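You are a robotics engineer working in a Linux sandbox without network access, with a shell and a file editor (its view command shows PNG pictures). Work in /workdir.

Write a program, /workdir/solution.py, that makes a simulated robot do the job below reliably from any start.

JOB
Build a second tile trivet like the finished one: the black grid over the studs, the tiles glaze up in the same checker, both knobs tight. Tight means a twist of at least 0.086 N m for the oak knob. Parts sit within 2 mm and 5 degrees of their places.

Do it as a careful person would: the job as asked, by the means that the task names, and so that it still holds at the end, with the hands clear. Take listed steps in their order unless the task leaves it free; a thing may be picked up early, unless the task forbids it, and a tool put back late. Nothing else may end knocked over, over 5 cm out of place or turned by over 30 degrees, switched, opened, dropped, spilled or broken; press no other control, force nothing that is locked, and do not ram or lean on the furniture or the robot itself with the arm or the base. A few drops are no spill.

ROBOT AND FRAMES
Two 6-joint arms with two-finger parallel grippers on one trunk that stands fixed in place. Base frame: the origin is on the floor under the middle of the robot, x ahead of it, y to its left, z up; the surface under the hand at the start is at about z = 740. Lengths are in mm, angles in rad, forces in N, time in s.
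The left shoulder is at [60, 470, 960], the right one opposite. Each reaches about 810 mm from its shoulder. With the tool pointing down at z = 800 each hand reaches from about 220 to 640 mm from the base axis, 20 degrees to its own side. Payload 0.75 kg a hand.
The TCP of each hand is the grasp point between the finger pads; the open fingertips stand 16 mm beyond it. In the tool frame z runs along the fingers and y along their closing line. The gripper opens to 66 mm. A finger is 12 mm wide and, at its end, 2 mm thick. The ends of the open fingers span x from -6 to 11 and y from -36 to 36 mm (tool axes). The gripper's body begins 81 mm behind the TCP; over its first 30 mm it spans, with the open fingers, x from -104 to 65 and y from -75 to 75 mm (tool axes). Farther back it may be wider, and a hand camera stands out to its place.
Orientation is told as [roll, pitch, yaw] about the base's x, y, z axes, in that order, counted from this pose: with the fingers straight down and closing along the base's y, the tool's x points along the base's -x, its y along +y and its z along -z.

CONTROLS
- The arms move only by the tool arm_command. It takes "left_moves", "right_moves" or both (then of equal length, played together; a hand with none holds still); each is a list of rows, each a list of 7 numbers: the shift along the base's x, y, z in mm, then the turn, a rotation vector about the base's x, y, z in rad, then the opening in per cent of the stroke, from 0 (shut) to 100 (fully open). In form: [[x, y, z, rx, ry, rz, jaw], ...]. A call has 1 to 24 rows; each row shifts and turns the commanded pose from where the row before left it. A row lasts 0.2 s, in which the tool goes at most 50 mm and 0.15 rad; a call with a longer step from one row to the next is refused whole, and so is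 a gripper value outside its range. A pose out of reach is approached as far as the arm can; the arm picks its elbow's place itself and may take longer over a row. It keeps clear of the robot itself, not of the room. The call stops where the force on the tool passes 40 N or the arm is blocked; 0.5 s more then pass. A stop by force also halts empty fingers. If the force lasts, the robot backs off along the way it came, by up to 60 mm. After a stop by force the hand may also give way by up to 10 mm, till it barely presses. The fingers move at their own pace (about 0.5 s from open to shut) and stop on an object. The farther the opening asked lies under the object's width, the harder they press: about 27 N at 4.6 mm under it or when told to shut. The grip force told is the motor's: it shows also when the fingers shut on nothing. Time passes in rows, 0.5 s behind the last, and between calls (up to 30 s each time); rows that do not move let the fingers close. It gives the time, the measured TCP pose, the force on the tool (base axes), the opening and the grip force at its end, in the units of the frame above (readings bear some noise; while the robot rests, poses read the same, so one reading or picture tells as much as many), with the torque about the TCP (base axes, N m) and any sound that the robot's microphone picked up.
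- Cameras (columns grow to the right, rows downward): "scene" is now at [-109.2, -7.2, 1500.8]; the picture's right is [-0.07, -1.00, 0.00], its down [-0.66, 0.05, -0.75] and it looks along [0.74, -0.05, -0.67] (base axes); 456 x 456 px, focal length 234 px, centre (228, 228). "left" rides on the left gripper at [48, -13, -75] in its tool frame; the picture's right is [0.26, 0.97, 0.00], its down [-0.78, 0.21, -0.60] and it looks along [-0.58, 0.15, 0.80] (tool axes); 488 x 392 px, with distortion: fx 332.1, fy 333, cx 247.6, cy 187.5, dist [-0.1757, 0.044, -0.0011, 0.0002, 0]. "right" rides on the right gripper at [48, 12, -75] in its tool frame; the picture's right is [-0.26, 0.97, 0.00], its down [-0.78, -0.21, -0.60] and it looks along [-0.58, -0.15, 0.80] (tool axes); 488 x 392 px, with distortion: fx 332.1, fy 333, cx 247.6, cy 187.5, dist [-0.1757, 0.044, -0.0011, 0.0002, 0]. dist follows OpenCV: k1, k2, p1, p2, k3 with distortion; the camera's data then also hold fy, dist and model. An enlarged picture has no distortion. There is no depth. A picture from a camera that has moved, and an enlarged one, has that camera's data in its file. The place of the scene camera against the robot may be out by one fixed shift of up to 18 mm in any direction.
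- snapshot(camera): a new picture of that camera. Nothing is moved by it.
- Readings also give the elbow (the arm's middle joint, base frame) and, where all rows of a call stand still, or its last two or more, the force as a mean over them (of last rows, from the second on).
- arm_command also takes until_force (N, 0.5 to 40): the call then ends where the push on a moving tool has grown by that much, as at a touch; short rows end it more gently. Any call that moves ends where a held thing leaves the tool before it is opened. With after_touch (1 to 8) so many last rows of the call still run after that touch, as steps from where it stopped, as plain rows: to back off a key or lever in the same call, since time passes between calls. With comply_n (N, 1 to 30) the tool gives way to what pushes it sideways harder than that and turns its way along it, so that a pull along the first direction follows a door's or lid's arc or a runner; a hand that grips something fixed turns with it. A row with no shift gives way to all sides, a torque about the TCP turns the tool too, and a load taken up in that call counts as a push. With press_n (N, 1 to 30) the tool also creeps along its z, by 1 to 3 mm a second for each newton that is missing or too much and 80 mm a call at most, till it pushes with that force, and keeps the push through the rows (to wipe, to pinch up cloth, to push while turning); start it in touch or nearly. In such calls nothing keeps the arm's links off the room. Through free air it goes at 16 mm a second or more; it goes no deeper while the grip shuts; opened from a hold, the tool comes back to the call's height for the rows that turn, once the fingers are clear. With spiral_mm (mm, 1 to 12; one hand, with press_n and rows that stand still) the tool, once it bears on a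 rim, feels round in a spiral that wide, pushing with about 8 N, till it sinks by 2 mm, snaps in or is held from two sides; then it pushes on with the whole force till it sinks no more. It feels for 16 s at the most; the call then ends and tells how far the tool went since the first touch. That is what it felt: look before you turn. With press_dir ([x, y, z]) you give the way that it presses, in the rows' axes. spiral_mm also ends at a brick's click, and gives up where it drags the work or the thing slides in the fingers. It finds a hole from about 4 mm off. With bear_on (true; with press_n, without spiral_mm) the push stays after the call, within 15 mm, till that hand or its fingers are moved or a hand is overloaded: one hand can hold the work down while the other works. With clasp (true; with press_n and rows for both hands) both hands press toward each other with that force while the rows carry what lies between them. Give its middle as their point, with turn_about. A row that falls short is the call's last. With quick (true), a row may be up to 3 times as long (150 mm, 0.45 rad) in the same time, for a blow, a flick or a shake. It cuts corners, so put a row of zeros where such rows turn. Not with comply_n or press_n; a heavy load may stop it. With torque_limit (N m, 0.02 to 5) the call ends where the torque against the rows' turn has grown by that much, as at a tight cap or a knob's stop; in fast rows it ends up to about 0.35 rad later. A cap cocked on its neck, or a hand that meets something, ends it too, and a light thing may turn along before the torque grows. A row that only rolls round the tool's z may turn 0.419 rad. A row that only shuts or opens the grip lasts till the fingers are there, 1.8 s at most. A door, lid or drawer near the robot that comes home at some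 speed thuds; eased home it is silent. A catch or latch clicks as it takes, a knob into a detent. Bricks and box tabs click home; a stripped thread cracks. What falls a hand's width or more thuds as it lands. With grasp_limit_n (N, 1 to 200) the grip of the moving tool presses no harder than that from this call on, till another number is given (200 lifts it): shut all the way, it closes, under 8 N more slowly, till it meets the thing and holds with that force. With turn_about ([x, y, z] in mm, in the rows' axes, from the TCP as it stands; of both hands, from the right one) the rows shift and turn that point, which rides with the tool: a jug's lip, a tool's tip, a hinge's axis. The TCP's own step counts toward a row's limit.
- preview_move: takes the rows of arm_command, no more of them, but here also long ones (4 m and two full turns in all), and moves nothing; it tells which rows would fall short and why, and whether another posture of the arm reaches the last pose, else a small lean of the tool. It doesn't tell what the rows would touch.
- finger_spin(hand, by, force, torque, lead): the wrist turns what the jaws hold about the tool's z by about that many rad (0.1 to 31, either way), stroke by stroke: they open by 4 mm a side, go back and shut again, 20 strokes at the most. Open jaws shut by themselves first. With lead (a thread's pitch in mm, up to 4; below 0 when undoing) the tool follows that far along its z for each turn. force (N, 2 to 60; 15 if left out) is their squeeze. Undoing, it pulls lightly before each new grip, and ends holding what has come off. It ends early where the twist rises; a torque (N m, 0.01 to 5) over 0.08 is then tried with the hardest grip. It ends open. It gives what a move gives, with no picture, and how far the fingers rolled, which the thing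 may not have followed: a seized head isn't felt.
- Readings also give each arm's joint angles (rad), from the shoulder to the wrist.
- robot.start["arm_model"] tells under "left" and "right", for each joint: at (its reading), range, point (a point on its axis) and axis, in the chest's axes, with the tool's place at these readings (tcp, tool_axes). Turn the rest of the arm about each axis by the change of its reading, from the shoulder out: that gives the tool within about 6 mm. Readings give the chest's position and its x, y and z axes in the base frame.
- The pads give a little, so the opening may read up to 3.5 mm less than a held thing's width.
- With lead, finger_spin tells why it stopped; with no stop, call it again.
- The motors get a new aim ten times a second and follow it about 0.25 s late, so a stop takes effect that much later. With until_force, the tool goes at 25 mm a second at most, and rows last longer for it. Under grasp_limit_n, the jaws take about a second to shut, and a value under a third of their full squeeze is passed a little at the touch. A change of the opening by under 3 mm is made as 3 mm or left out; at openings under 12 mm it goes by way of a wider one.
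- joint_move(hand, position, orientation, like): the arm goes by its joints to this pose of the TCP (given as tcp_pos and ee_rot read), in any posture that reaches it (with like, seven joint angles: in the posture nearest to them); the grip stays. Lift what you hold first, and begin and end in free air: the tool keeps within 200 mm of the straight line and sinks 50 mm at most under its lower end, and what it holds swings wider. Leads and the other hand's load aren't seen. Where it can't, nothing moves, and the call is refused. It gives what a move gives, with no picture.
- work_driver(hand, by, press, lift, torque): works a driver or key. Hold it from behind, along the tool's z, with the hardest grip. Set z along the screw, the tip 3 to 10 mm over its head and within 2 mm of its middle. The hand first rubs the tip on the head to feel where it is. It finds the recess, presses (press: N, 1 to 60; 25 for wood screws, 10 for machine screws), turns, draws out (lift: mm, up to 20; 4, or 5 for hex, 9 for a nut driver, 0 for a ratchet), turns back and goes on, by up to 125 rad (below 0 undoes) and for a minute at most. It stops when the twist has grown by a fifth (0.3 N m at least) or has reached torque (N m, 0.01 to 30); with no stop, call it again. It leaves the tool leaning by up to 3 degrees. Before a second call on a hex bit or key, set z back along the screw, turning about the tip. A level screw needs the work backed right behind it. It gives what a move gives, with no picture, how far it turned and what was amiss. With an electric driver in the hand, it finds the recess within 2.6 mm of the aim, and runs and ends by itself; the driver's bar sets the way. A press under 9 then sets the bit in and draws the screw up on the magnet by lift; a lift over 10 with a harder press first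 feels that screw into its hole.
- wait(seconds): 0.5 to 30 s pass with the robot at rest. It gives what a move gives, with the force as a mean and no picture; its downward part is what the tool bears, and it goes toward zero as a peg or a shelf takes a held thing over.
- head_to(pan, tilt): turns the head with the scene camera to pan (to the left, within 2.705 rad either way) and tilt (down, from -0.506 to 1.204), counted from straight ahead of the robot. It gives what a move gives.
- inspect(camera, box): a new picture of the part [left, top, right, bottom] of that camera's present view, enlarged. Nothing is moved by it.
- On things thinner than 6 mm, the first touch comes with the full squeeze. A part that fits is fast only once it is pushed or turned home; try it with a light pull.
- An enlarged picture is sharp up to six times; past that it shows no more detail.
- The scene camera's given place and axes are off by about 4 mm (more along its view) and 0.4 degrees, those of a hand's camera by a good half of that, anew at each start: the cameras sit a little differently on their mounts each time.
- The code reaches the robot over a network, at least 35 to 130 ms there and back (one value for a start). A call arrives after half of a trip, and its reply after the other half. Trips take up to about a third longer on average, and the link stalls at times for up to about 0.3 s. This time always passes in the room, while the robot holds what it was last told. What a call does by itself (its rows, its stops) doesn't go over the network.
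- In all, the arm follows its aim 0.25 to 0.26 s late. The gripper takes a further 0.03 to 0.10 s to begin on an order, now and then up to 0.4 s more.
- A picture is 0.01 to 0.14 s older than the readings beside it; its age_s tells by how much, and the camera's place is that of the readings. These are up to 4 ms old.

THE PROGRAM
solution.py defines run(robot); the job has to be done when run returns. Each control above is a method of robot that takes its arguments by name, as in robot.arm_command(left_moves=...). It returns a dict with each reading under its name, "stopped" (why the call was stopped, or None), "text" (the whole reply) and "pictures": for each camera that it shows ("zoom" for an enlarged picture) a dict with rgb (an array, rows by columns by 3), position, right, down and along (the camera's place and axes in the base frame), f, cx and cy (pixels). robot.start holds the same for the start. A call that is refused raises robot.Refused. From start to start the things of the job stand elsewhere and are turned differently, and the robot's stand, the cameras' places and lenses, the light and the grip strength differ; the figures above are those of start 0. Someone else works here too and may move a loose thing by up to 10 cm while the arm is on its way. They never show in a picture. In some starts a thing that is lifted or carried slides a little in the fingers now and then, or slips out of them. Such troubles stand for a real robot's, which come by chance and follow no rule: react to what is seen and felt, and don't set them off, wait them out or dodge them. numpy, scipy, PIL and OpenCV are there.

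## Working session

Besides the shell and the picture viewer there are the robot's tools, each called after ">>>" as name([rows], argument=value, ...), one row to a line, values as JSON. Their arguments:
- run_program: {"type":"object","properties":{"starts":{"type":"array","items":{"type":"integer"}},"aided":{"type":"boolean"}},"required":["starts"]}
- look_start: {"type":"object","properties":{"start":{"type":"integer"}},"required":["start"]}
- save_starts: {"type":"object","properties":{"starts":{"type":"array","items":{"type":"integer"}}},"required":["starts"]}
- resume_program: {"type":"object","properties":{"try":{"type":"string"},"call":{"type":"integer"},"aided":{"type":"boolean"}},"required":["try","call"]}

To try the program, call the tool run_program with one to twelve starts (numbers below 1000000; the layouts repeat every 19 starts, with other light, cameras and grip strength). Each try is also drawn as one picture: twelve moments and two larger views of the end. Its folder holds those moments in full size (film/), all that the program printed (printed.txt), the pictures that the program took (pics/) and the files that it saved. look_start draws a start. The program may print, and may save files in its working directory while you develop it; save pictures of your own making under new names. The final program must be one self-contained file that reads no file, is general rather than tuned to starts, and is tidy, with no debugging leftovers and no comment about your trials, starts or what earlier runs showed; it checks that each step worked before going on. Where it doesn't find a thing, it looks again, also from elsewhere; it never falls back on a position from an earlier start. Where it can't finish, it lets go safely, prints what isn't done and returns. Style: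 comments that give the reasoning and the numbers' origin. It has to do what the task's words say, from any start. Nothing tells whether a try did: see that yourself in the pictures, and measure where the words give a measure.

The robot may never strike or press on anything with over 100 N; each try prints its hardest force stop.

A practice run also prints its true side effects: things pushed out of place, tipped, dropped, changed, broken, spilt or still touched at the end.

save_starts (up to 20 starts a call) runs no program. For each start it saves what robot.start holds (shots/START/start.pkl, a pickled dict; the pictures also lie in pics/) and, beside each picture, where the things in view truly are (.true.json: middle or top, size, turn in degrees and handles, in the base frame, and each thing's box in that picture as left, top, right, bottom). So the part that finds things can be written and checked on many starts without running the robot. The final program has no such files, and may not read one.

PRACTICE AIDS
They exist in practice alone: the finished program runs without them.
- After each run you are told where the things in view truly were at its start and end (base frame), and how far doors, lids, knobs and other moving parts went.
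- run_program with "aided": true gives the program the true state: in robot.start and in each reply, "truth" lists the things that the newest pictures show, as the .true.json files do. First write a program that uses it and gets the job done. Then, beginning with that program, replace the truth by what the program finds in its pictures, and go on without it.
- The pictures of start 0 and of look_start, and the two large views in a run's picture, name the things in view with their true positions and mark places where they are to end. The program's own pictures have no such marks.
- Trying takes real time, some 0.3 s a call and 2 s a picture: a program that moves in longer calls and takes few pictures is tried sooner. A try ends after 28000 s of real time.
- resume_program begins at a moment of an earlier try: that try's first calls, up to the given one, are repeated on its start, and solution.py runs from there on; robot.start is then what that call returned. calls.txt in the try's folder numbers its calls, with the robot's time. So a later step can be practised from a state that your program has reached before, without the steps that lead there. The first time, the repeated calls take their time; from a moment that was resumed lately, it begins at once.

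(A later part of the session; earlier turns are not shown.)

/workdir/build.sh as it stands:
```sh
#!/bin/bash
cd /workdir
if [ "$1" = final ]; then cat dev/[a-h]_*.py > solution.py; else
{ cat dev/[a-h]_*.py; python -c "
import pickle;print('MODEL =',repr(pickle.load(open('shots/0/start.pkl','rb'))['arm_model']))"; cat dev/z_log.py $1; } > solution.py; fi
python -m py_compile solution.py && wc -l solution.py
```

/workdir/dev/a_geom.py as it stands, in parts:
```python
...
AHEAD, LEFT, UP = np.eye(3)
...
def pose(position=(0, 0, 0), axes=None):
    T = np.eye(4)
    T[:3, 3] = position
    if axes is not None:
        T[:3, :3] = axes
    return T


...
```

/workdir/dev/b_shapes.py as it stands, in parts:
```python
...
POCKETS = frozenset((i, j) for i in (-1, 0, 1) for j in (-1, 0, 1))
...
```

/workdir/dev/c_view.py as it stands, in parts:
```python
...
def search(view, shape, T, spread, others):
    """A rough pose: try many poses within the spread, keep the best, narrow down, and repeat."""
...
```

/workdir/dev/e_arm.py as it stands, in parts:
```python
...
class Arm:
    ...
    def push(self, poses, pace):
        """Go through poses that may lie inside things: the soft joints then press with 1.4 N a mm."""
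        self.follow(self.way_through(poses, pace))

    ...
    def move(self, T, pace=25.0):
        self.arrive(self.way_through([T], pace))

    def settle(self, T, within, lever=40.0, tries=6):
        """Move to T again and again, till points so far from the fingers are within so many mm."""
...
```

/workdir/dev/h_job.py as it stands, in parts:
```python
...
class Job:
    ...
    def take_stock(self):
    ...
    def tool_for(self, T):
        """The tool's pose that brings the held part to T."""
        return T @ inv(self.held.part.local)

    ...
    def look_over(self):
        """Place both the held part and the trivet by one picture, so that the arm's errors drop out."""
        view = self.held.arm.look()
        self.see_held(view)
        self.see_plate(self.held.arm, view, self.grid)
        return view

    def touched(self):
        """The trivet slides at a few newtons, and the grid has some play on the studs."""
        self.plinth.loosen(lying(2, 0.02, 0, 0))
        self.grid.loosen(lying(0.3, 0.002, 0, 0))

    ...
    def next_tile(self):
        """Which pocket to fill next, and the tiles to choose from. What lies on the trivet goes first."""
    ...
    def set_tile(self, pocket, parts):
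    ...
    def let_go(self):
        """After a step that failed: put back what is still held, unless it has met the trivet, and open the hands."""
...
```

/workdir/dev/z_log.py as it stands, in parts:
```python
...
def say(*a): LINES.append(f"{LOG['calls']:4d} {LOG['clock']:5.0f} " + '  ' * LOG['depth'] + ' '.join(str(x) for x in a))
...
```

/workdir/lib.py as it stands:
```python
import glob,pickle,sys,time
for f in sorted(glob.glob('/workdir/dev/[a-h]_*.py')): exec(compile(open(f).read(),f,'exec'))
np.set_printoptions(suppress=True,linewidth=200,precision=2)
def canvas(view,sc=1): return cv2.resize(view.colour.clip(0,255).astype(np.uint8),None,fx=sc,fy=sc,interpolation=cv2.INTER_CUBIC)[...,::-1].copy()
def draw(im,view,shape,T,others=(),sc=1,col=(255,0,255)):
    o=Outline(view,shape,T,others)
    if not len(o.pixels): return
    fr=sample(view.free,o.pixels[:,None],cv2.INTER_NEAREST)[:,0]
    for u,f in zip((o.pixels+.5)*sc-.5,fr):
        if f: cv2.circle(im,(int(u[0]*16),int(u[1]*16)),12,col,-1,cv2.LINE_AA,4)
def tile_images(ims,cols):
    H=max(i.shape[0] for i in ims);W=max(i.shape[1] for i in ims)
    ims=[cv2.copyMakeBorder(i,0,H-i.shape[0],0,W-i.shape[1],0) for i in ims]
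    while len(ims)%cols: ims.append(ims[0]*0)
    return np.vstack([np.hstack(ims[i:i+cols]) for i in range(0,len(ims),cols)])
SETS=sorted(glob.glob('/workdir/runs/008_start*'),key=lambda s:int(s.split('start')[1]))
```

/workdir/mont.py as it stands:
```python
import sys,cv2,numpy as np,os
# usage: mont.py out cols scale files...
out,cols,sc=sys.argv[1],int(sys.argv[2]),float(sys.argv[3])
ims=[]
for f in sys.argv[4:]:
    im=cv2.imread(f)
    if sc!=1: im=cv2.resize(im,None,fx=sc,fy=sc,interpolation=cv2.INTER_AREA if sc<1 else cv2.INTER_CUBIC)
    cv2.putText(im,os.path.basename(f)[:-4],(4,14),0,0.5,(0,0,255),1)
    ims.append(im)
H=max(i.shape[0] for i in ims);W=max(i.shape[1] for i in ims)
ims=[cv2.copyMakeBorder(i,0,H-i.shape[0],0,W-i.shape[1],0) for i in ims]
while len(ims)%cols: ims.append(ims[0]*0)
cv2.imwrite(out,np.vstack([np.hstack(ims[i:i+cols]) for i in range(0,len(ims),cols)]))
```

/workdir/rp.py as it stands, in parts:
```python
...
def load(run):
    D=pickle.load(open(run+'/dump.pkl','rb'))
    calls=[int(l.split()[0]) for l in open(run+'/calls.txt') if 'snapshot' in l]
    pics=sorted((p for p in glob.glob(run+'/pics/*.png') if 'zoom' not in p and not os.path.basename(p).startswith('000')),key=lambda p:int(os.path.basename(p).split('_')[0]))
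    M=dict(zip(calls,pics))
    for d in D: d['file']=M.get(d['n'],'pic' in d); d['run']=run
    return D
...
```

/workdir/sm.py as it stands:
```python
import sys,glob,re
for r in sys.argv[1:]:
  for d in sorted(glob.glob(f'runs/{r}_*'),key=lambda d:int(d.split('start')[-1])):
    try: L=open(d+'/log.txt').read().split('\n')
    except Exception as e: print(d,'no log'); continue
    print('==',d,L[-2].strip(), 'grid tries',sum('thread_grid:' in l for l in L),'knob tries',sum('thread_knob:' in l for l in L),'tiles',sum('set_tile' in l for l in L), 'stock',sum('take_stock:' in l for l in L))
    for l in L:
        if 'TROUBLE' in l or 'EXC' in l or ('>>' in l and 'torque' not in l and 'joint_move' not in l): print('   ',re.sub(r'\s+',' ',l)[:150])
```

>>> run_program(starts=[19,22,4], aided=true)

```text
start 19: the program ran to its end; ended at 400 s after 220 calls; force stops 0; side effects: none; picture: runs/024_start19/film.png
truly, at the start (base frame, mm): bare oak plinth middle [530.0, 25.0, 758.0], turned -90.0 degrees; black tile grid middle [435.0, -271.0, 764.0], turned -88.0 degrees; green tile middle [450.0, 355.0, 756.0], turned -89.0 degrees; cream tile middle [421.0, 211.0, 754.0], turned -174.0 degrees; green tile middle [457.0, 282.0, 756.0], turned -82.0 degrees; cream tile middle [537.0, 214.0, 756.0], turned -81.0 degrees; green tile middle [524.0, 362.0, 756.0], turned -86.0 degrees; cream tile middle [530.0, 288.0, 756.0], turned -88.0 degrees; green tile middle [604.0, 294.0, 756.0], turned -85.0 degrees; cream tile middle [610.0, 220.0, 756.0], turned -87.0 degrees; green tile middle [598.0, 368.0, 756.0], turned -83.0 degrees; oak knob middle [367.0, -406.0, 765.0], turned -88.0 degrees; oak knob middle [465.0, -475.0, 756.0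], turned -131.0 degrees; tile board middle [530.0, 288.0, 744.0], turned -85.0 degrees; grid board middle [435.0, -271.0, 750.0], turned -88.0 degrees
truly, at the end (base frame, mm): bare oak plinth middle [391.0, 28.0, 758.0], turned -87.0 degrees; black tile grid middle [390.0, 28.0, 762.0], turned 93.0 degrees; green tile middle [450.0, 355.0, 756.0], turned -89.0 degrees; cream tile middle [421.0, 211.0, 754.0], turned -174.0 degrees; green tile middle [457.0, 282.0, 756.0], turned -82.0 degrees; cream tile middle [537.0, 214.0, 756.0], turned -81.0 degrees; green tile middle [524.0, 362.0, 756.0], turned -86.0 degrees; cream tile middle [530.0, 288.0, 756.0], turned -88.0 degrees; green tile middle [604.0, 294.0, 756.0], turned -85.0 degrees; cream tile middle [610.0, 220.0, 756.0], turned -87.0 degrees; green tile middle [598.0, 368.0, 756.0], turned -83.0 degrees; oak knob middle [367.0, -406.0, 765.0], turned -88.0 degrees; oak knob middle [465.0, -475.0, 756.0], turned -131.0 degrees; grid board middle [435.0, -271.0, 750.0], turned -88.0 degrees; tile board middle [530.0, 288.0, 744.0], turned -85.0 degrees
 220   400 cpu 124

start 22: the program ran to its end; ended at 335 s after 221 calls; force stops 0; side effects: none; picture: runs/024_start22/film.png
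truly, at the start (base frame, mm): bare oak plinth middle [432.0, -78.0, 758.0], turned 135.0 degrees; black tile grid middle [419.0, -399.0, 764.0], turned -92.0 degrees; green tile middle [366.0, 272.0, 756.0], turned -94.0 degrees; cream tile middle [366.0, 124.0, 756.0], turned -89.0 degrees; green tile middle [366.0, 198.0, 756.0], turned -87.0 degrees; cream tile middle [440.0, 124.0, 756.0], turned -86.0 degrees; green tile middle [440.0, 272.0, 756.0], turned -91.0 degrees; cream tile middle [440.0, 198.0, 756.0], turned -93.0 degrees; green tile middle [514.0, 199.0, 756.0], turned -90.0 degrees; cream tile middle [514.0, 125.0, 756.0], turned -92.0 degrees; green tile middle [514.0, 273.0, 756.0], turned -88.0 degrees; oak knob middle [352.0, -564.0, 756.0], turned -106.0 degrees; oak knob middle [452.0, -570.0, 756.0], turned 17.0 degrees; grid board middle [419.0, -399.0, 750.0], turned -92.0 degrees; tile board middle [440.0, 198.0, 744.0], turned -90.0 degrees
truly, at the end (base frame, mm): bare oak plinth middle [350.0, -58.0, 758.0], turned 89.0 degrees; black tile grid middle [349.0, -58.0, 762.0], turned 89.0 degrees; green tile middle [366.0, 272.0, 756.0], turned -94.0 degrees; cream tile middle [366.0, 124.0, 756.0], turned -89.0 degrees; green tile middle [366.0, 198.0, 756.0], turned -87.0 degrees; cream tile middle [440.0, 124.0, 756.0], turned -86.0 degrees; green tile middle [440.0, 272.0, 756.0], turned -91.0 degrees; cream tile middle [440.0, 198.0, 756.0], turned -93.0 degrees; green tile middle [514.0, 199.0, 756.0], turned -90.0 degrees; cream tile middle [514.0, 125.0, 756.0], turned -92.0 degrees; green tile middle [514.0, 273.0, 756.0], turned -88.0 degrees; oak knob middle [352.0, -564.0, 756.0], turned -106.0 degrees; oak knob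 middle [452.0, -570.0, 756.0], turned 17.0 degrees; grid board middle [419.0, -399.0, 750.0], turned -92.0 degrees
 221   335 cpu 84

start 4: the program ran to its end; ended at 364 s after 213 calls; force stops 0; side effects: none; picture: runs/024_start4/film.png
truly, at the start (base frame, mm): bare oak plinth middle [473.0, -17.0, 758.0], turned -38.0 degrees; black tile grid middle [433.0, -329.0, 764.0], turned -90.0 degrees; green tile middle [389.0, 334.0, 756.0], turned -92.0 degrees; cream tile middle [381.0, 186.0, 756.0], turned -169.0 degrees; green tile middle [392.0, 260.0, 756.0], turned -85.0 degrees; cream tile middle [470.0, 189.0, 756.0], turned -84.0 degrees; green tile middle [463.0, 337.0, 756.0], turned -89.0 degrees; cream tile middle [466.0, 263.0, 756.0], turned -91.0 degrees; green tile middle [540.0, 266.0, 756.0], turned -88.0 degrees; cream tile middle [543.0, 192.0, 756.0], turned -90.0 degrees; green tile middle [537.0, 340.0, 756.0], turned -86.0 degrees; oak knob middle [361.0, -461.0, 765.0], turned -90.0 degrees; oak knob middle [316.0, -521.0, 756.0], turned 115.0 degrees; tile board middle [466.0, 263.0, 744.0], turned -88.0 degrees; grid board middle [433.0, -329.0, 750.0], turned -90.0 degrees
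truly, at the end (base frame, mm): bare oak plinth middle [352.0, -15.0, 758.0], turned -88.0 degrees; black tile grid middle [351.0, -15.0, 762.0], turned 92.0 degrees; green tile middle [389.0, 334.0, 756.0], turned -92.0 degrees; cream tile middle [381.0, 186.0, 756.0], turned -169.0 degrees; green tile middle [392.0, 260.0, 756.0], turned -85.0 degrees; cream tile middle [470.0, 189.0, 756.0], turned -84.0 degrees; green tile middle [463.0, 337.0, 756.0], turned -89.0 degrees; cream tile middle [466.0, 263.0, 756.0], turned -91.0 degrees; green tile middle [540.0, 266.0, 756.0], turned -88.0 degrees; cream tile middle [543.0, 192.0, 756.0], turned -90.0 degrees; green tile middle [537.0, 340.0, 756.0], turned -86.0 degrees; oak knob middle [361.0, -461.0, 765.0], turned -90.0 degrees; oak knob middle [316.0, -521.0, 756.0], turned 115.0 degrees; grid board middle [433.0, -329.0, 750.0], turned -90.0 degrees; tile board middle [466.0, 263.0, 744.0], turned -88.0 degrees
 213   364 cpu 78
```

```bash
cd /workdir && for s in 19 22 4; do echo == $s; sed -n '/lay_grid/,$p' runs/024_start$s/log.txt | grep ">>\|thread_grid:\|RESULT\|TROUBLE" | sed 's/  */ /g; s/arm_command the right tool went since the first touch//; s/stopped in row 2 (right hand)//' | cut -c1-80; done
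```

```text
== 19
 60 120 >> : [-3.9, -6.8, -14.6] | : it sank and bears again, or is held from tw
 60 120 thread_grid: True [ 5.6 -4. 3.4] yaw0.6 tilt0.3
 75 137 RESULT [0. 0. 0.] True TRUE z762 t0
 93 180 >> arm_command the left tool went since the first touch: [-2.0, 0.6, -17
 93 180 thread_grid: True [ 1.6 1.3 -0.6] yaw0.2 tilt0.3
 108 197 RESULT [-1.56 1.09 0. ] True TRUE z762 t0
 127 244 >> arm_command the left tool went since the first touch: [-4.4, 3.8, -1
 127 244 thread_grid: True [2.6 2.4 0.2] yaw0.0 tilt1.1
 142 261 RESULT [-0.64 0.7 0. ] True TRUE z762 t0
 162 304 thread_grid: True [ 0.3 0.9 12. ] yaw0.1 tilt0.1
 177 320 RESULT [0.35 0.03 0. ] True TRUE z762 t0
 195 374 >> arm_command the left tool went since the first touch: [-2.1, 0.3, -1
 195 374 thread_grid: False [-2.5 -0.6 16.9] yaw1.1 tilt1.6
 205 383 thread_grid: True [ 0.8 0.5 12.1] yaw0.2 tilt0.5
 220 400 RESULT [-0.88 -0.2 -0. ] True TRUE z762 t0
== 22
 60 96 thread_grid: True [ 0.3 0.4 12.3] yaw0.2 tilt0.1
 75 114 RESULT [0. 0. 0.] True TRUE z762 t0
 95 147 thread_grid: True [ 0.8 0.1 12.2] yaw0.1 tilt0.3
 110 165 RESULT [-1.56 1.09 0. ] True TRUE z762 t0
 132 199 thread_grid: True [-0.4 1.5 10.4] yaw-0.0 tilt0.6
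 147 217 RESULT [-0.64 0.7 0. ] True TRUE z762 t0
 171 265 >> : [-5.7, -9.4, -12.5] | : it sank and bears again, or is held from t
 171 265 thread_grid: True [-9.4 4.9 0.3] yaw0.3 tilt0.8
 186 284 RESULT [0.35 0.03 0. ] True TRUE z762 t0
 206 318 >> : [0.1, -0.3, -5.2] | : it sank and bears again, or is held from two
 206 318 thread_grid: True [ 0.6 -0.9 7.5] yaw-0.1 tilt0.6
 221 335 RESULT [-0.88 -0.2 -0. ] True TRUE z762 t0
== 4
 58 100 thread_grid: True [ 0.7 -1.1 10.6] yaw-0.0 tilt0.1
 73 117 RESULT [0. 0. 0.] True TRUE z762 t0
 97 167 >> : [-2.0, 1.7, -18.0] | : it sank and bears again, or is held from two
 97 167 thread_grid: True [ 2.5 0.1 -0.1] yaw-0.0 tilt1.7
 112 183 RESULT [-1.56 1.09 0. ] True TRUE z762 t0
 129 222 >> : [-2.8, -7.1, -18.3] | : it sank and bears again, or is held from t
 129 222 thread_grid: True [-5.2 2. -0.3] yaw-0.1 tilt0.4
 144 240 RESULT [-0.64 0.7 0. ] True TRUE z762 t0
 161 284 >> : [-4.3, -7.0, -12.2] | : it sank and bears again, or is held from t
 161 284 thread_grid: True [-6.6 4.5 -0.5] yaw0.1 tilt0.3
 176 301 RESULT [0.35 0.03 0. ] True TRUE z762 t0
 198 346 >> : [-2.5, 0.1, -11.6] | : it sank and bears again, or is held from tw
 198 346 thread_grid: True [1.2 1.3 6.7] yaw-0.2 tilt1.7
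 213 364 RESULT [-0.88 -0.2 -0. ] True TRUE z762 t0
```

```bash
cd /workdir && cat > dev/x_tile.py <<'E'

def _run(robot):
    job = Job(robot); rng = np.random.default_rng(int(robot.start['left_tcp_pos'][0])); _si = Job.slide_in
    def bad(s, seat):
        arm = s.held.arm; a = rng.integers(8) * np.pi / 4; off = rng.uniform(2, 3.5) * np.array([np.cos(a), np.sin(a), 0]); say('BAD', off)
        st = lambda h: s.tool_for(s.grid.pose @ seat @ pose(off + UP * h))
        arm.move(st(16), 12); s.look_over(); arm.settle(st(8), 0.8); s.held = s.held._replace(goal=None); arm.push([st(4.5)], 2); s.touched()
    job.take_stock(); k = 0
    while job.filled != POCKETS and k < 24:
        k += 1; Job.slide_in = bad if k % 2 else _si
        try: job.set_tile(*job.next_tile())
        except Trouble: job.let_go()
        if k % 2: job.take_stock()
    job.take_stock()
E
./build.sh dev/x_tile.py
```

```text
1805 solution.py
```

>>> resume_program(try="024_start19", call=75, aided=true)

```text
start 19: the program ran to its end; ended at 1172 s after 630 calls; force stops 0; side effects: none; picture: runs/025_start19/film.png
truly, at the start (base frame, mm): bare oak plinth middle [530.0, 25.0, 758.0], turned -90.0 degrees; black tile grid middle [435.0, -271.0, 764.0], turned -88.0 degrees; green tile middle [450.0, 355.0, 756.0], turned -89.0 degrees; cream tile middle [421.0, 211.0, 754.0], turned -174.0 degrees; green tile middle [457.0, 282.0, 756.0], turned -82.0 degrees; cream tile middle [537.0, 214.0, 756.0], turned -81.0 degrees; green tile middle [524.0, 362.0, 756.0], turned -86.0 degrees; cream tile middle [530.0, 288.0, 756.0], turned -88.0 degrees; green tile middle [604.0, 294.0, 756.0], turned -85.0 degrees; cream tile middle [610.0, 220.0, 756.0], turned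 -87.0 degrees; green tile middle [598.0, 368.0, 756.0], turned -83.0 degrees; oak knob middle [367.0, -406.0, 765.0], turned -88.0 degrees; oak knob middle [465.0, -475.0, 756.0], turned -131.0 degrees; tile board middle [530.0, 288.0, 744.0], turned -85.0 degrees; grid board middle [435.0, -271.0, 750.0], turned -88.0 degrees
truly, at the end (base frame, mm): bare oak plinth middle [404.0, 7.0, 758.0], turned -89.0 degrees; black tile grid middle [405.0, 7.0, 762.0], turned 91.0 degrees; green tile middle [349.0, -51.0, 766.0], turned 0.0 degrees; cream tile middle [403.0, 63.0, 766.0], turned 91.0 degrees; green tile middle [347.0, 62.0, 766.0], turned -179.0 degrees; cream tile middle [461.0, 7.0, 766.0], turned -89.0 degrees; green tile middle [459.0, 64.0, 766.0], turned -179.0 degrees; cream tile middle [348.0, 6.0, 766.0], turned -89.0 degrees; green tile middle [327.0, -106.0, 760.0], turned -173.0 degrees; cream tile middle [610.0, 220.0, 756.0], turned -87.0 degrees; green tile middle [404.0, 7.0, 766.0], turned -89.0 degrees; oak knob middle [367.0, -406.0, 765.0], turned -88.0 degrees; oak knob middle [465.0, -475.0, 756.0], turned -131.0 degrees; grid board middle [435.0, -271.0, 750.0], turned -88.0 degrees; tile board middle [530.0, 288.0, 744.0], turned -85.0 degrees
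 627  1160 cpu 222
```

>>> resume_program(try="024_start22", call=75, aided=true)

```text
start 22: the program ran to its end; ended at 1054 s after 655 calls; force stops 1, the hardest at 40 N; side effects: none; picture: runs/026_start22/film.png
truly, at the start (base frame, mm): bare oak plinth middle [432.0, -78.0, 758.0], turned 135.0 degrees; black tile grid middle [419.0, -399.0, 764.0], turned -92.0 degrees; green tile middle [366.0, 272.0, 756.0], turned -94.0 degrees; cream tile middle [366.0, 124.0, 756.0], turned -89.0 degrees; green tile middle [366.0, 198.0, 756.0], turned -87.0 degrees; cream tile middle [440.0, 124.0, 756.0], turned -86.0 degrees; green tile middle [440.0, 272.0, 756.0], turned -91.0 degrees; cream tile middle [440.0, 198.0, 756.0], turned -93.0 degrees; green tile middle [514.0, 199.0, 756.0], turned -90.0 degrees; cream tile middle [514.0, 125.0, 756.0], turned -92.0 degrees; green tile middle [514.0, 273.0, 756.0], turned -88.0 degrees; oak knob middle [352.0, -564.0, 756.0], turned -106.0 degrees; oak knob middle [452.0, -570.0, 756.0], turned 17.0 degrees; grid board middle [419.0, -399.0, 750.0], turned -92.0 degrees; tile board middle [440.0, 198.0, 744.0], turned -90.0 degrees
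truly, at the end (base frame, mm): bare oak plinth middle [358.0, -48.0, 758.0], turned 92.0 degrees; black tile grid middle [359.0, -47.0, 762.0], turned 92.0 degrees; green tile middle [413.0, 10.0, 766.0], turned 92.0 degrees; cream tile middle [356.0, 8.0, 766.0], turned 92.0 degrees; green tile middle [404.0, 54.0, 759.0], turned -88.0 degrees; cream tile middle [302.0, -50.0, 766.0], turned -178.0 degrees; green tile middle [300.0, 7.0, 766.0], turned 92.0 degrees; cream tile middle [415.0, -45.0, 766.0], turned 1.0 degrees; green tile middle [304.0, -106.0, 766.0], turned -88.0 degrees; cream tile middle [361.0, -103.0, 766.0], turned -88.0 degrees; green tile middle [358.0, -48.0, 766.0], turned 92.0 degrees; oak knob middle [352.0, -564.0, 756.0], turned -106.0 degrees; oak knob middle [452.0, -570.0, 756.0], turned 17.0 degrees; grid board middle [419.0, -399.0, 750.0], turned -92.0 degrees
 652  1044 cpu 106
```

```bash
cd /workdir && cat > ck.py <<'E'
import sys,re,glob
import numpy as np
for who in ('hand','head'):
    P=[];N=[]
    for d in sys.argv[1:]:
      for f in glob.glob(f'runs/{d}*/log.txt'):
        for l in open(f):
            m=re.search(r'check '+who+r' \S+ \S+ (\w+) (\S+) xy(\S+) z(\S+) t(\S+) y(\S+) TRUE z(\d+) t(\d+)',l)
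            if m:
                v=[m[1]=='True']+[float(x) for x in m.groups()[1:]]+[int(l.split()[0])]
                (P if v[6]==766 and v[7]==0 else N).append(v)
    P=np.array(P); print(who,'seated',len(P),'rejected',(P[:,0]==0).sum()); print(' sup/xy/z/t pct 0,5,50,95,100:',*[np.percentile(P[:,k],[0,5,50,95,100]).round(2) for k in (1,2,3,4)])
    for v in P[P[:,0]==0][:8]: print('  false reject',v.round(2).tolist()[1:])
    for v in N: print('  bad',v)
E
python ck.py 025 026; python sm.py 025 026 | cut -c1-120; python mont.py v/a.png 2 0.8 runs/025_start19/film.png; python -c "
import cv2;print(cv2.imread('/workdir/runs/025_start19/film.png').shape)"
```

```text
hand seated 12 rejected 0
 sup/xy/z/t pct 0,5,50,95,100: [0.91 0.92 0.96 1.   1.  ] [0.1  0.16 0.6  1.24 1.3 ] [-0.4  -0.18  0.4   0.98  1.2 ] [0.2  0.2  0.55 2.63 3.4 ]
  bad [False, 1.0, 1.2, 3.9, 4.9, -1.2, 769.0, 9.0, 36]
  bad [False, 0.96, 6.5, 6.1, 3.1, 0.1, 772.0, 0.0, 67]
  bad [False, 0.92, 2.9, 1.8, 8.7, 0.7, 769.0, 9.0, 85]
  bad [False, 0.89, 6.9, 3.5, 1.0, 0.6, 772.0, 0.0, 114]
  bad [False, 0.98, 3.3, 6.2, 3.1, 0.1, 772.0, 0.0, 131]
  bad [False, 0.98, 3.8, 3.1, 8.6, -1.8, 769.0, 10.0, 188]
  bad [False, 0.95, 4.8, 5.8, 2.8, 0.3, 772.0, 0.0, 241]
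  bad [False, 0.93, 1.2, -0.9, 9.0, -0.9, 769.0, 10.0, 295]
  bad [False, 0.96, 5.3, 4.9, 1.1, -0.5, 762.0, 0.0, 360]
  bad [True, 0.91, 0.9, 0.4, 0.7, 0.3, 762.0, 0.0, 380]
  bad [False, 0.98, 5.9, 5.1, 2.5, 0.5, 772.0, 0.0, 409]
  bad [False, 1.0, 6.0, 4.6, 0.7, -0.9, 772.0, 0.0, 464]
  bad [False, 0.96, 1.9, -2.2, 10.4, -0.3, 769.0, 9.0, 540]
  bad [False, 0.86, 7.9, 3.2, 1.2, -0.3, 772.0, 0.0, 570]
  bad [False, 0.64, 3.4, 2.1, 3.1, 0.8, 769.0, 10.0, 185]
  bad [False, 0.6, 7.2, -1.5, 1.9, 0.1, 769.0, 10.0, 222]
  bad [False, 0.48, 7.3, 0.6, 5.1, -0.7, 774.0, 24.0, 248]
  bad [False, 0.84, 5.1, 1.9, 6.5, -1.1, 762.0, 0.0, 284]
  bad [True, 0.81, 2.1, 1.3, 3.7, 0.3, 762.0, 0.0, 305]
  bad [False, 0.96, 9.1, 2.0, 9.5, -1.8, 762.0, 0.0, 338]
  bad [False, 0.86, 2.3, 2.8, 6.2, -2.8, 762.0, 0.0, 356]
  bad [False, 0.81, 1.3, 1.4, 13.2, -0.6, 762.0, 0.0, 389]
  bad [True, 0.93, 0.9, -0.5, 1.0, -0.2, 762.0, 0.0, 411]
  bad [False, 1.0, 2.8, 3.2, 8.4, 0.1, 769.0, 9.0, 467]
  bad [False, 1.0, 4.3, 3.5, 7.8, -2.1, 769.0, 10.0, 528]
  bad [False, 1.0, 5.6, 3.3, 9.6, 1.6, 769.0, 10.0, 560]
  bad [False, 0.78, 3.7, 1.7, 0.5, 0.0, 769.0, 10.0, 582]
  bad [False, 1.0, 5.6, 5.5, 2.3, 0.7, 772.0, 0.0, 612]
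head seated 94 rejected 0
 sup/xy/z/t pct 0,5,50,95,100: [0.86 0.92 0.98 1.   1.  ] [0.1  0.2  0.6  1.33 1.4 ] [-0.4 -0.2  0.2  0.8  0.9] [0.1  0.2  0.6  1.68 3.6 ]
  bad [False, 0.98, 3.0, 0.7, 4.3, -1.0, 769.0, 9.0, 47]
  bad [False, 0.94, 3.0, 0.5, 8.4, 0.2, 769.0, 9.0, 96]
  bad [False, 0.97, 5.7, 1.4, 0.9, 0.3, 772.0, 0.0, 142]
  bad [False, 0.98, 4.8, 2.0, 10.3, -1.1, 769.0, 10.0, 199]
  bad [False, 1.0, 3.4, 1.1, 1.3, -0.3, 772.0, 0.0, 252]
  bad [False, 1.0, 4.0, 0.4, 8.7, -1.4, 769.0, 10.0, 306]
  bad [True, 0.98, 0.6, 0.4, 0.1, -0.2, 762.0, 0.0, 391]
  bad [False, 0.95, 7.6, 2.2, 1.0, 0.6, 772.0, 0.0, 444]
  bad [True, 1.0, 0.6, 0.4, 0.1, 0.0, 762.0, 0.0, 444]
  bad [False, 0.97, 8.3, 2.3, 1.3, -0.9, 772.0, 0.0, 495]
  bad [True, 0.98, 0.6, 0.4, 0.1, -0.1, 762.0, 0.0, 495]
  bad [False, 0.96, 3.5, 1.3, 4.4, -0.7, 769.0, 9.0, 551]
  bad [True, 0.98, 0.6, 0.4, 0.2, -0.1, 762.0, 0.0, 551]
  bad [True, 1.0, 0.7, 0.4, 0.2, -0.2, 762.0, 0.0, 598]
  bad [True, 1.0, 0.7, 0.1, 3.0, -0.2, 762.0, 0.0, 627]
  bad [False, 0.92, 3.4, 0.5, 11.1, -1.5, 772.0, 13.0, 130]
  bad [False, 0.61, 2.7, 0.5, 4.1, 3.7, 769.0, 10.0, 197]
  bad [False, 0.92, 3.4, 1.2, 4.1, -0.1, 762.0, 0.0, 317]
  bad [False, 0.92, 1.2, 0.7, 8.5, -2.5, 762.0, 0.0, 368]
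  bad [True, 0.99, 0.9, 0.2, 0.3, -0.2, 762.0, 0.0, 423]
  bad [False, 0.98, 3.0, 0.6, 7.0, -0.4, 769.0, 9.0, 479]
  bad [True, 0.98, 1.1, 0.1, 0.4, -0.3, 762.0, 0.0, 479]
  bad [False, 1.0, 4.6, 1.3, 7.9, -1.8, 769.0, 10.0, 540]
  bad [True, 0.93, 0.7, 0.2, 0.2, -0.1, 762.0, 0.0, 540]
  bad [False, 0.98, 1.7, -0.1, 8.8, -0.5, 769.0, 10.0, 594]
  bad [True, 0.91, 0.7, 0.1, 0.2, -0.1, 762.0, 0.0, 594]
  bad [True, 0.98, 0.8, 0.2, 0.1, -0.2, 762.0, 0.0, 642]
  bad [True, 0.98, 0.8, 0.2, 0.1, -0.2, 762.0, 0.0, 652]
== runs/025_start19 627  1160 cpu 222 grid tries 0 knob tries 0 tiles 24 stock 14
     330 688 TROUBLE a part is not where it was
     426 842 TROUBLE the plinth or the grid is not where it was
     477 924 TROUBLE the plinth or the grid is not where it was
     505 970 TROUBLE the plinth or the grid is not where it was
== runs/026_start22 652  1044 cpu 106 grid tries 0 knob tries 0 tiles 23 stock 14
     115 288 TROUBLE the left arm does not reach
     118 291 TROUBLE the left arm does not reach
     119 292 >> arm_command left hand out of reach, approached as far as the arm can: row 2 (row 2: the arm is stretched
     156 360 TROUBLE the right arm does not reach
     160 365 >> arm_command right hand out of reach, approached as far as the arm can: row 1 (row 1: the arm is stretche
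     183 399 >> arm_command stopped in row 1 (left hand): the force on the tool passed its limit at 40 N (the readings a
     642 1044 TROUBLE a tile is not to be seen
(1000, 1280, 3)
```

```bash
cd /workdir && show(){ awk -v a=$2 -v b=$3 '$1>=a && $1<=b' runs/$1/log.txt | sed 's/  */ /g' | cut -c1-${4:-130}; }; declare -f show > fn.sh; show 026_start22 96 132 | grep -v "see grid\|check head.*True"; echo; show 026_start22 150 186 | grep -v "see grid\|check head.*True"
```

```text
 100 256 take_stock: edge 254.0 on True filled 3 loose g[375 268 743]0.95 c[446 193 746]0.91 c[520 119 747]0.89 g[373 192 746]0.79
 100 256 set_tile (1, -1)
 101 268 travel: left miss[-0.7 1.2 -1. ] [0.2 0.2 0. ] F[0. 0. 3.]
 102 268 stance green 0.93 off[-3.3 -3. 5.7] [371.3 265.2 748.4] yaw86.3 tilt0.0
 104 270 see green 0.96 d2.0/0.1 [372. 265.1 749.5] yaw-3.8 tilt0.1
 104 270 grab left green tilt-10 q[0.55 0.48 1.85 0.02 1.01 0.41]
 106 272 settle: True miss[-0.1 -0.2 -0.9] [-0. -0. 0.2] F[ 2. -1. 3.]
 107 273 grip: 0 -> 39.0
 110 283 travel: left miss[-1.1 0.9 -1.8] [0.3 0.3 0. ] F[-10. 13. 1.]
 111 283 see green 0.91 d0.4/1.5 held [ 5.6 -0.3 20.8] yaw-179.6 tilt169.5
 111 283 slide_in [[ 1. 0.
 113 285 see green 0.93 d0.2/0.8 held [ 5.6 -0.4 20.7] yaw-179.4 tilt169.1
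 115 288 settle: True miss[-0.1 1. -1.7] [ 0.1 0.4 -0. ] F[-8. 9. 1.]
 115 288 TROUBLE the left arm does not reach
 116 288 release at [414.7 1.9 768.7] yaw87.3 tilt9.3
 117 290 grip: 48 -> 47.8
 118 291 set_tile (1, -1)
 118 291 TROUBLE the left arm does not reach
 118 291 take_stock 
 119 292 >> arm_command left hand out of reach, approached as far as the arm can: row 2 (row 2: the arm is stretched; short by 16.
 130 295 check head (1, -1) False 0.92 xy3.4 z0.5 t11.1 y-1.5 TRUE z772 t13
 130 295 take_stock: edge 256.0 on True filled 3 loose c[522 118 746]0.94 g[373 191 748]0.89 c[447 192 746]0.85 g[523 191 747]0.84
 130 295 set_tile (1, -1)
 131 308 travel: right miss[-4.4 -3.6 3.7] [ 0.2 -0.6 -0.2] F[-4. -8. -0.]

 150 353 see green 0.96 d1.1/1.1 held [ 6.9 0.6 22. ] yaw-180.0 tilt170.3
 150 353 slide_in [[ -1. -0.
 152 355 see green 0.96 d0.2/0.4 held [ 6.9 0.6 21.9] yaw180.0 tilt170.7
 156 360 settle: True miss[ 0.3 -0.5 -1.3] [ 0.2 -0.1 -0.1] F[19. 23. -5.]
 156 360 TROUBLE the right arm does not reach
 157 361 release at [418.8 -0.1 768.4] yaw-91.3 tilt8.8
 158 362 grip: 48 -> 47.8
 159 364 set_tile (1, -1)
 160 365 >> arm_command right hand out of reach, approached as far as the arm can: row 1 (row 1: the arm is stretched; short by 9.
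 163 374 travel: left miss[ 0.8 -0.7 0.9] [ 0. 0. -0.] F[-4. 6. 1.]
 164 374 stance green 0.97 off[ 4.1 3.6 -0.5] [375. 194.8 746.8] yaw3.3 tilt0.1
 166 376 see green 0.93 d2.7/0.1 [374. 194.5 748.7] yaw3.4 tilt0.0
 166 376 grab left green tilt-10 q[0.68 0.59 1.67 0.05 1.05 0.65]
 168 378 settle: True miss[ 0. -0.3 -0.3] [-0. 0.1 0.1] F[-6. 5. 5.]
 169 380 grip: 0 -> 39.0
 172 389 travel: left miss[-0.5 1.2 -0.6] [ 0.3 0.2 -0.2] F[-10. 14. 1.]
 173 389 see green 0.87 d1.6/0.8 held [ 4.8 -0.2 22. ] yaw-179.6 tilt170.8
 173 389 BAD [0. 2.95 0. ]
 175 390 see green 0.89 d0.2/0.3 held [ 4.7 -0.1 22.2] yaw-179.7 tilt170.9
 181 396 settle: False miss[ 3.4 -1.2 5. ] [-0.9 -0.6 -0.3] F[ 3. -3. 25.]
 182 398 push: miss[ 4.3 -1.5 8.6] [-0.7 -0.5 -0.3] F[-4. 6. 28.]
 182 398 release at [422.8 1.2 773. ] yaw88.0 tilt0.8
 183 399 >> arm_command stopped in row 1 (left hand): the force on the tool passed its limit at 40 N (the readings are from after 
 183 399 grip: 48 -> 47.8
 185 400 stance green 0.77 off[ 0.4 -0.6 7.9] [422.1 1.4 770.6] yaw-1.3 tilt0.1
 185 400 check hand (1, -1) False 0.64 xy3.4 z2.1 t3.1 y0.8 TRUE z769 t10
 185 400 take_stock 
```

```bash
cd /workdir && . ./fn.sh; show 025_start19 306 345 | grep -v "see grid\|check head.*True" | cut -c1-150; echo ...; show 025_start19 409 450 | grep -v "check head.*True\|travel\|settle\|grip"; python mont.py v/a.png 3 1.0 runs/025_start19/d0426.jpg runs/025_start19/d0477.jpg runs/025_start19/d0627.jpg
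```

```text
 306 625 check head (1, -1) False 1.00 xy4.0 z0.4 t8.7 y-1.4 TRUE z769 t10
 306 625 take_stock: edge 300.0 on True filled 3 loose c[612 221 748]0.97 g[610 296 746]0.94 c[539 215 747]0.94 g[604 370 746]0.84
 306 625 set_tile (1, -1)
 308 649 travel: left miss[-2.9 -0.3 -2.9] [0.1 0.3 0.1] F[-12. 10. 2.]
 309 649 stance green 0.91 off[-2.1 0.2 3.4] [453.2 72.4 763.6] yaw0.3 tilt0.0
 311 651 see green 0.89 d0.9/0.3 [453.5 72.7 764. ] yaw-89.8 tilt0.1
 311 651 grab left green tilt0 q[ 0.8 0.92 0.94 -0.03 1.29 -0.79]
 312 652 settle: True miss[0.8 1. 2. ] [ 0.2 -0.1 0.1] F[ 2. -2. 4.]
 313 653 grip: 0 -> 38.9
 315 659 travel: left miss[-1.4 0.3 -3.1] [0.2 0.3 0.2] F[ 15. -15. -4.]
 316 659 see green 0.86 d0.5/0.1 held [ 2.1 0. 23.4] yaw180.0 tilt179.9
 316 659 slide_in [[ 0. -1.
 318 661 see green 0.93 d1.1/0.6 held [ 1.8 0.1 24.3] yaw179.9 tilt179.5
 319 662 settle: True miss[0. 0.2 1.2] [-0.3 0.1 0.2] F[ 3. -4. 3.]
 321 670 push: miss[ 2.4 -2.4 5.6] [-0.3 -0.4 -0.4] F[ 14. -14. 1.]
 321 670 release at [456.9 71.3 762.6] yaw-178.3 tilt0.4
 322 671 grip: 48 -> 47.8
 324 672 check hand (1, -1) True 0.96 xy0.4 z0.7 t3.4 y1.1 TRUE z766 t0
 324 672 set_tile (0, 0)
 327 685 travel: left miss[-0.7 1.2 -5. ] [ 0.3 0.5 -0.3] F[21. -4. -2.]
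 328 685 stance green 0.94 off[-7.4 -1.5 2.6] [596.8 368.6 748.1] yaw6.6 tilt0.0
 330 688 see green 0.06 d0.0/0.0 [596.8 368.6 748.1] yaw96.6 tilt0.0
 330 688 TROUBLE a part is not where it was
 330 688 take_stock 
 341 691 take_stock: edge 300.0 on True filled 4 loose c[611 221 749]0.97 g[544 354 745]0.97 c[539 215 747]0.94 g[611 296 745]0.93
 341 691 set_tile (0, 0)
 343 714 travel: left miss[-2.2 -0.2 0. ] [ 0.4 0.2 -0.3] F[-12. 3. 1.]
 344 714 stance green 0.91 off[-7.3 -2.1 3.8] [536.2 352.2 748.4] yaw4.4 tilt0.1
...
 409 814 see grid 0.95 d0.9/0.1 [402.9 13. 760. ] yaw90.8 tilt0.1
 409 814 check hand (-1, 1) False 0.98 xy5.9 z5.1 t2.5 y0.5 TRUE z772 t0
 409 814 set_tile (-1, 1)
 413 824 see grid 0.96 d14.3/5.7 [402.9 12.9 760. ] yaw90.7 tilt0.1
 415 828 see grid 1.00 d1.2/0.6 [403.1 13.2 760. ] yaw90.9 tilt0.1
 417 830 stance green 1.00 off[ 0. 0.6 -0.5] [351.8 -47.2 764.6] yaw0.9 tilt0.1
 419 832 see green 0.94 d0.9/0.1 [351.3 -47.4 765. ] yaw91.0 tilt0.1
 419 832 grab right green tilt-0 q[ 0.94 0.73 1.29 0.08 1.14 -0.6 ]
 424 840 see green 1.00 d1.5/0.9 held [ 3.1 0.3 24.9] yaw180.0 tilt179.1
 424 840 see grid 0.93 d2.8/0.2 [403.2 13.3 759.9] yaw90.9 tilt0.1
 424 840 BAD [-2.69 0. 0. ]
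 426 842 see green 0.99 d0.2/0.5 held [ 3. 0.3 24.8] yaw-180.0 tilt178.6
 426 842 see grid 0.00 d0.0/0.0 [403.2 13.3 759.9] yaw90.9 tilt0.1
 426 842 see grid 0.00 d0.0/0.0 [403.2 13.3 759.9] yaw90.9 tilt0.1
 426 842 TROUBLE the plinth or the grid is not where it was
 428 847 set_down [[ -0.02 -1
 431 851 push: miss[-0.2 0.2 0.6] [-0.1 -0.2 0.2] F[0. 1. 4.]
 431 851 release at [351.1 -47.2 763.6] yaw91.2 tilt0.3
 433 853 take_stock 
 443 856 see grid 0.96 d0.4/0.0 [402.9 13.6 759.9] yaw90.8 tilt0.1
 444 856 see grid 1.00 d0.1/0.0 [402.8 13.5 759.9] yaw90.9 tilt0.1
 444 856 check head (-1, 1) False 0.95 xy7.6 z2.2 t1.0 y0.6 TRUE z772 t0
 444 856 take_stock: edge 302.0 on True filled 5 loose c[612 221 748]0.96 c[539 215 747]0.94 g[611 296 745]0.91 c[348 -95 750]0.74
 444 856 set_tile (-1, 1)
 447 878 stance green 1.00 off[-1.7 0.7 2.2] [351.8 -47.4 764.3] yaw1.3 tilt0.1
 449 880 see green 0.93 d0.6/0.1 [351.4 -47.6 764.5] yaw91.2 tilt0.1
 449 880 grab right green tilt-0 q[ 0.94 0.73 1.29 0.08 1.14 -0.61]
```

View /workdir/v/a.png

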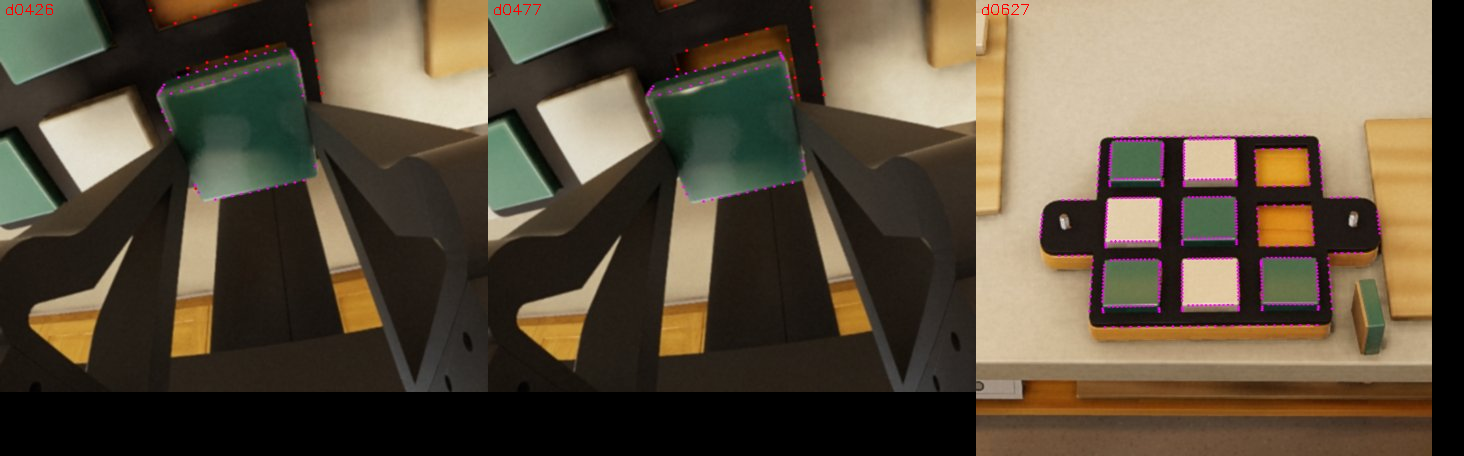

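```bash
cd /workdir && . ./fn.sh; show 025_start19 474 535 | grep -v "check head.*True\|travel\|settle\|grip\|see grid" | cut -c1-170 | head -40
```

```text
 475 922 see green 0.84 d1.4/0.7 held [ 3.6 0.4 24. ] yaw179.8 tilt179.3
 475 922 BAD [ 2.4 -2.4 0. ]
 477 924 see green 0.91 d0.6/1.0 held [ 2.8 0.4 24.5] yaw180.0 tilt179.7
 477 924 TROUBLE the plinth or the grid is not where it was
 479 929 set_down [[ -0. -1
 482 933 push: miss[ 0.2 -0.2 0. ] [ 0. -0.1 -0. ] F[-2. -1. 5.]
 482 933 release at [353.5 -39.7 762.7] yaw90.1 tilt0.1
 484 935 take_stock 
 495 938 check head (-1, 1) False 0.97 xy8.3 z2.3 t1.3 y-0.9 TRUE z772 t0
 495 938 take_stock: edge 302.0 on True filled 5 loose c[612 222 748]0.96 c[539 215 747]0.94 g[611 297 745]0.90 c[455 -96 748]0.72
 495 938 set_tile (-1, 1)
 498 959 stance green 0.99 off[-1.4 0.5 1.7] [354.1 -40.1 764. ] yaw0.1 tilt0.0
 500 961 see green 0.93 d1.0/0.1 [353.4 -40.4 764.3] yaw90.0 tilt0.0
 500 961 grab right green tilt0 q[ 0.94 0.75 1.24 0.08 1.16 -0.58]
 505 970 see green 0.86 d1.4/0.8 held [ 2.9 0.4 25.2] yaw179.8 tilt179.2
 505 970 TROUBLE the plinth or the grid is not where it was
 507 975 set_down [[ -0. -1
 510 978 push: miss[0.1 0.5 1.5] [-0.2 0.1 0.2] F[ -8. -11. 3.]
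 510 978 release at [353.4 -39.9 763.8] yaw90.2 tilt0.2
 512 981 set_tile (-1, 1)
 518 997 stance green 0.88 off[-6.5 -1.4 4.7] [604.1 295.2 749.5] yaw4.9 tilt0.0
 520 999 see green 1.00 d1.3/0.1 [603.8 295. 748.5] yaw-175.1 tilt0.0
 520 999 grab left green tilt-20 q[ 0.38 0.76 1.37 -0.24 0.73 -2.57]
 528 1019 see green 1.00 d1.3/1.3 held [ 8.2 -0.2 19.6] yaw-179.7 tilt159.5
 528 1019 BAD [ 1.8 -1.8 0. ]
 530 1020 see green 0.98 d0.4/0.7 held [ 8.3 -0.3 19.2] yaw-179.7 tilt158.9
```

```bash
cd /workdir && cat t4.py | head -40; python - <<'E'
from lib import *
import json
print(SETS[18])
E
ls runs/008_start18 runs/008_start18/pics | head -30 | tr '\n' ' '; python -c "
import json
for s in (18,):
  for t in json.load(open(__import__('glob').glob(f'/workdir/shots/{s}/pics/*scene.true.json')[0]))['things']:
    if 'tile' not in t['name'][-4:]: print(t['name'],t['centre'],t['size'],t['yaw'],t['tilt'])"
```

```text
from lib import *
D=pickle.load(open('mosaics.pkl','rb')); ims=[]
for s,p,truth,C in D:
    t0=time.time(); B=Belief(); v=View(p); cam=Body(B,v.told,[10]*3+[.007]*3); S=Survey(v,cam)
    P=S.plinths(); G=S.grids(); pl=Body(B,P[0],lying(6,.05),None,PLINTH_SHAPE); pl.see(v,cam)
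    pats=[[S.colour_at(pocket_pose(T,k),PLINTH_TOP+TILE_TOP) for k in POCKETS] for T in G]; gi=int(np.argmax([q.count(None) for q in pats]))
    gr=Body(B,raised(G[gi],RAILS),lying(6,.05),None,GRID_SHAPE); gr.see(v,cam); S=Survey(v,cam); G=S.grids()
    taken=[(g,45) for g in G if norm(g[:2,3]-gr.position[:2])>50]+[(pl.pose,10)]
    T=S.tiles(taken); K=S.knobs(taken); room=S.room(pl.pose,T)
    tr=[t for t in truth if t['name'].split()[-1] in('tile','knob')]; Ct=C@inv(cam.pose)
    def err(x,h):
        c=apply(Ct@x.pose,[0,0,h]); t=min(tr,key=lambda t:norm(c-t['centre'])); return x.support,norm(c-t['centre']),np.degrees(tilt_of(x.pose)),t['tilt']
    E=np.array([err(x,7) for x in T]+[err(x,16) for x in K]); ok=E[:,1]<15
    print(s[-7:],len(P),len(G),'edge',S.edge,'true',ok.sum(),f'minsup {E[ok,0].min():.2f} maxerr {E[ok,1].max():.0f}','tilts',[(round(e[2]),int(e[3])) for e in E[ok] if max(e[2:])>4],'false',E[~ok,0][:5],(~ok[len(T):]).sum(),f'{time.time()-t0:.1f}s')
    ims.append(np.clip(128+room*3,0,255).astype(np.uint8)[::-2,::-2]//(1+(room[::-2,::-2]<0)).astype(np.uint8))
cv2.imwrite('v/a.png',tile_images(ims,4))
bare oak plinth [393.0, 19.0, 758.0] [250.0, 172.0, 37.0] -86.0 0
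black tile grid [376.0, -298.0, 764.0] [250.0, 172.0, 6.0] -93.0 0
oak knob [278.0, -497.0, 756.0] [30.0, 30.0, 33.0] -13.0 169
oak knob [442.0, -433.0, 765.0] [30.0, 30.0, 33.0] -93.0 0
tile board [400.0, 305.0, 744.0] [220.0, 220.0, 9.0] -90.0 0
grid board [376.0, -298.0, 750.0] [300.0, 190.0, 21.0] -93.0 0Traceback (most recent call last):
  File "<stdin>", line 3, in <module>
IndexError: list index out of range
ls: cannot access 'runs/008_start18': No such file or directory
ls: cannot access 'runs/008_start18/pics': No such file or directory
```

```bash
cd /workdir && python - <<'E'
from lib import *
D=pickle.load(open('mosaics.pkl','rb')); print([d[0][-8:] for d in D])
d=[d for d in D if d[0].endswith(('t18','t37','t56'))]
ims=[x[1]['rgb'][...,::-1].astype(np.uint8) for x in d[:1]+[D[2]]]; print(ims[0].shape)
cv2.imwrite('v/a.png',np.vstack(ims))
E
```

```text
['8_start0', '8_start2', '8_start3', '8_start5', '8_start6', '8_start7', '8_start9', '_start10', '_start14', '_start15', '_start17', '_start56']
(516, 1152, 3)Traceback (most recent call last):
  File "<stdin>", line 5, in <module>
    return _nx.concatenate(arrs, 0, dtype=dtype, casting=casting)
           ~~~~~~~~~~~~~~~^^^^^^^^^^^^^^^^^^^^^^^^^^^^^^^^^^^^^^^
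ValueError: all the input array dimensions except for the concatenation axis must match exactly, but along dimension 1, the array at index 0 has size 1152 and the array at index 1 has size 1004
```

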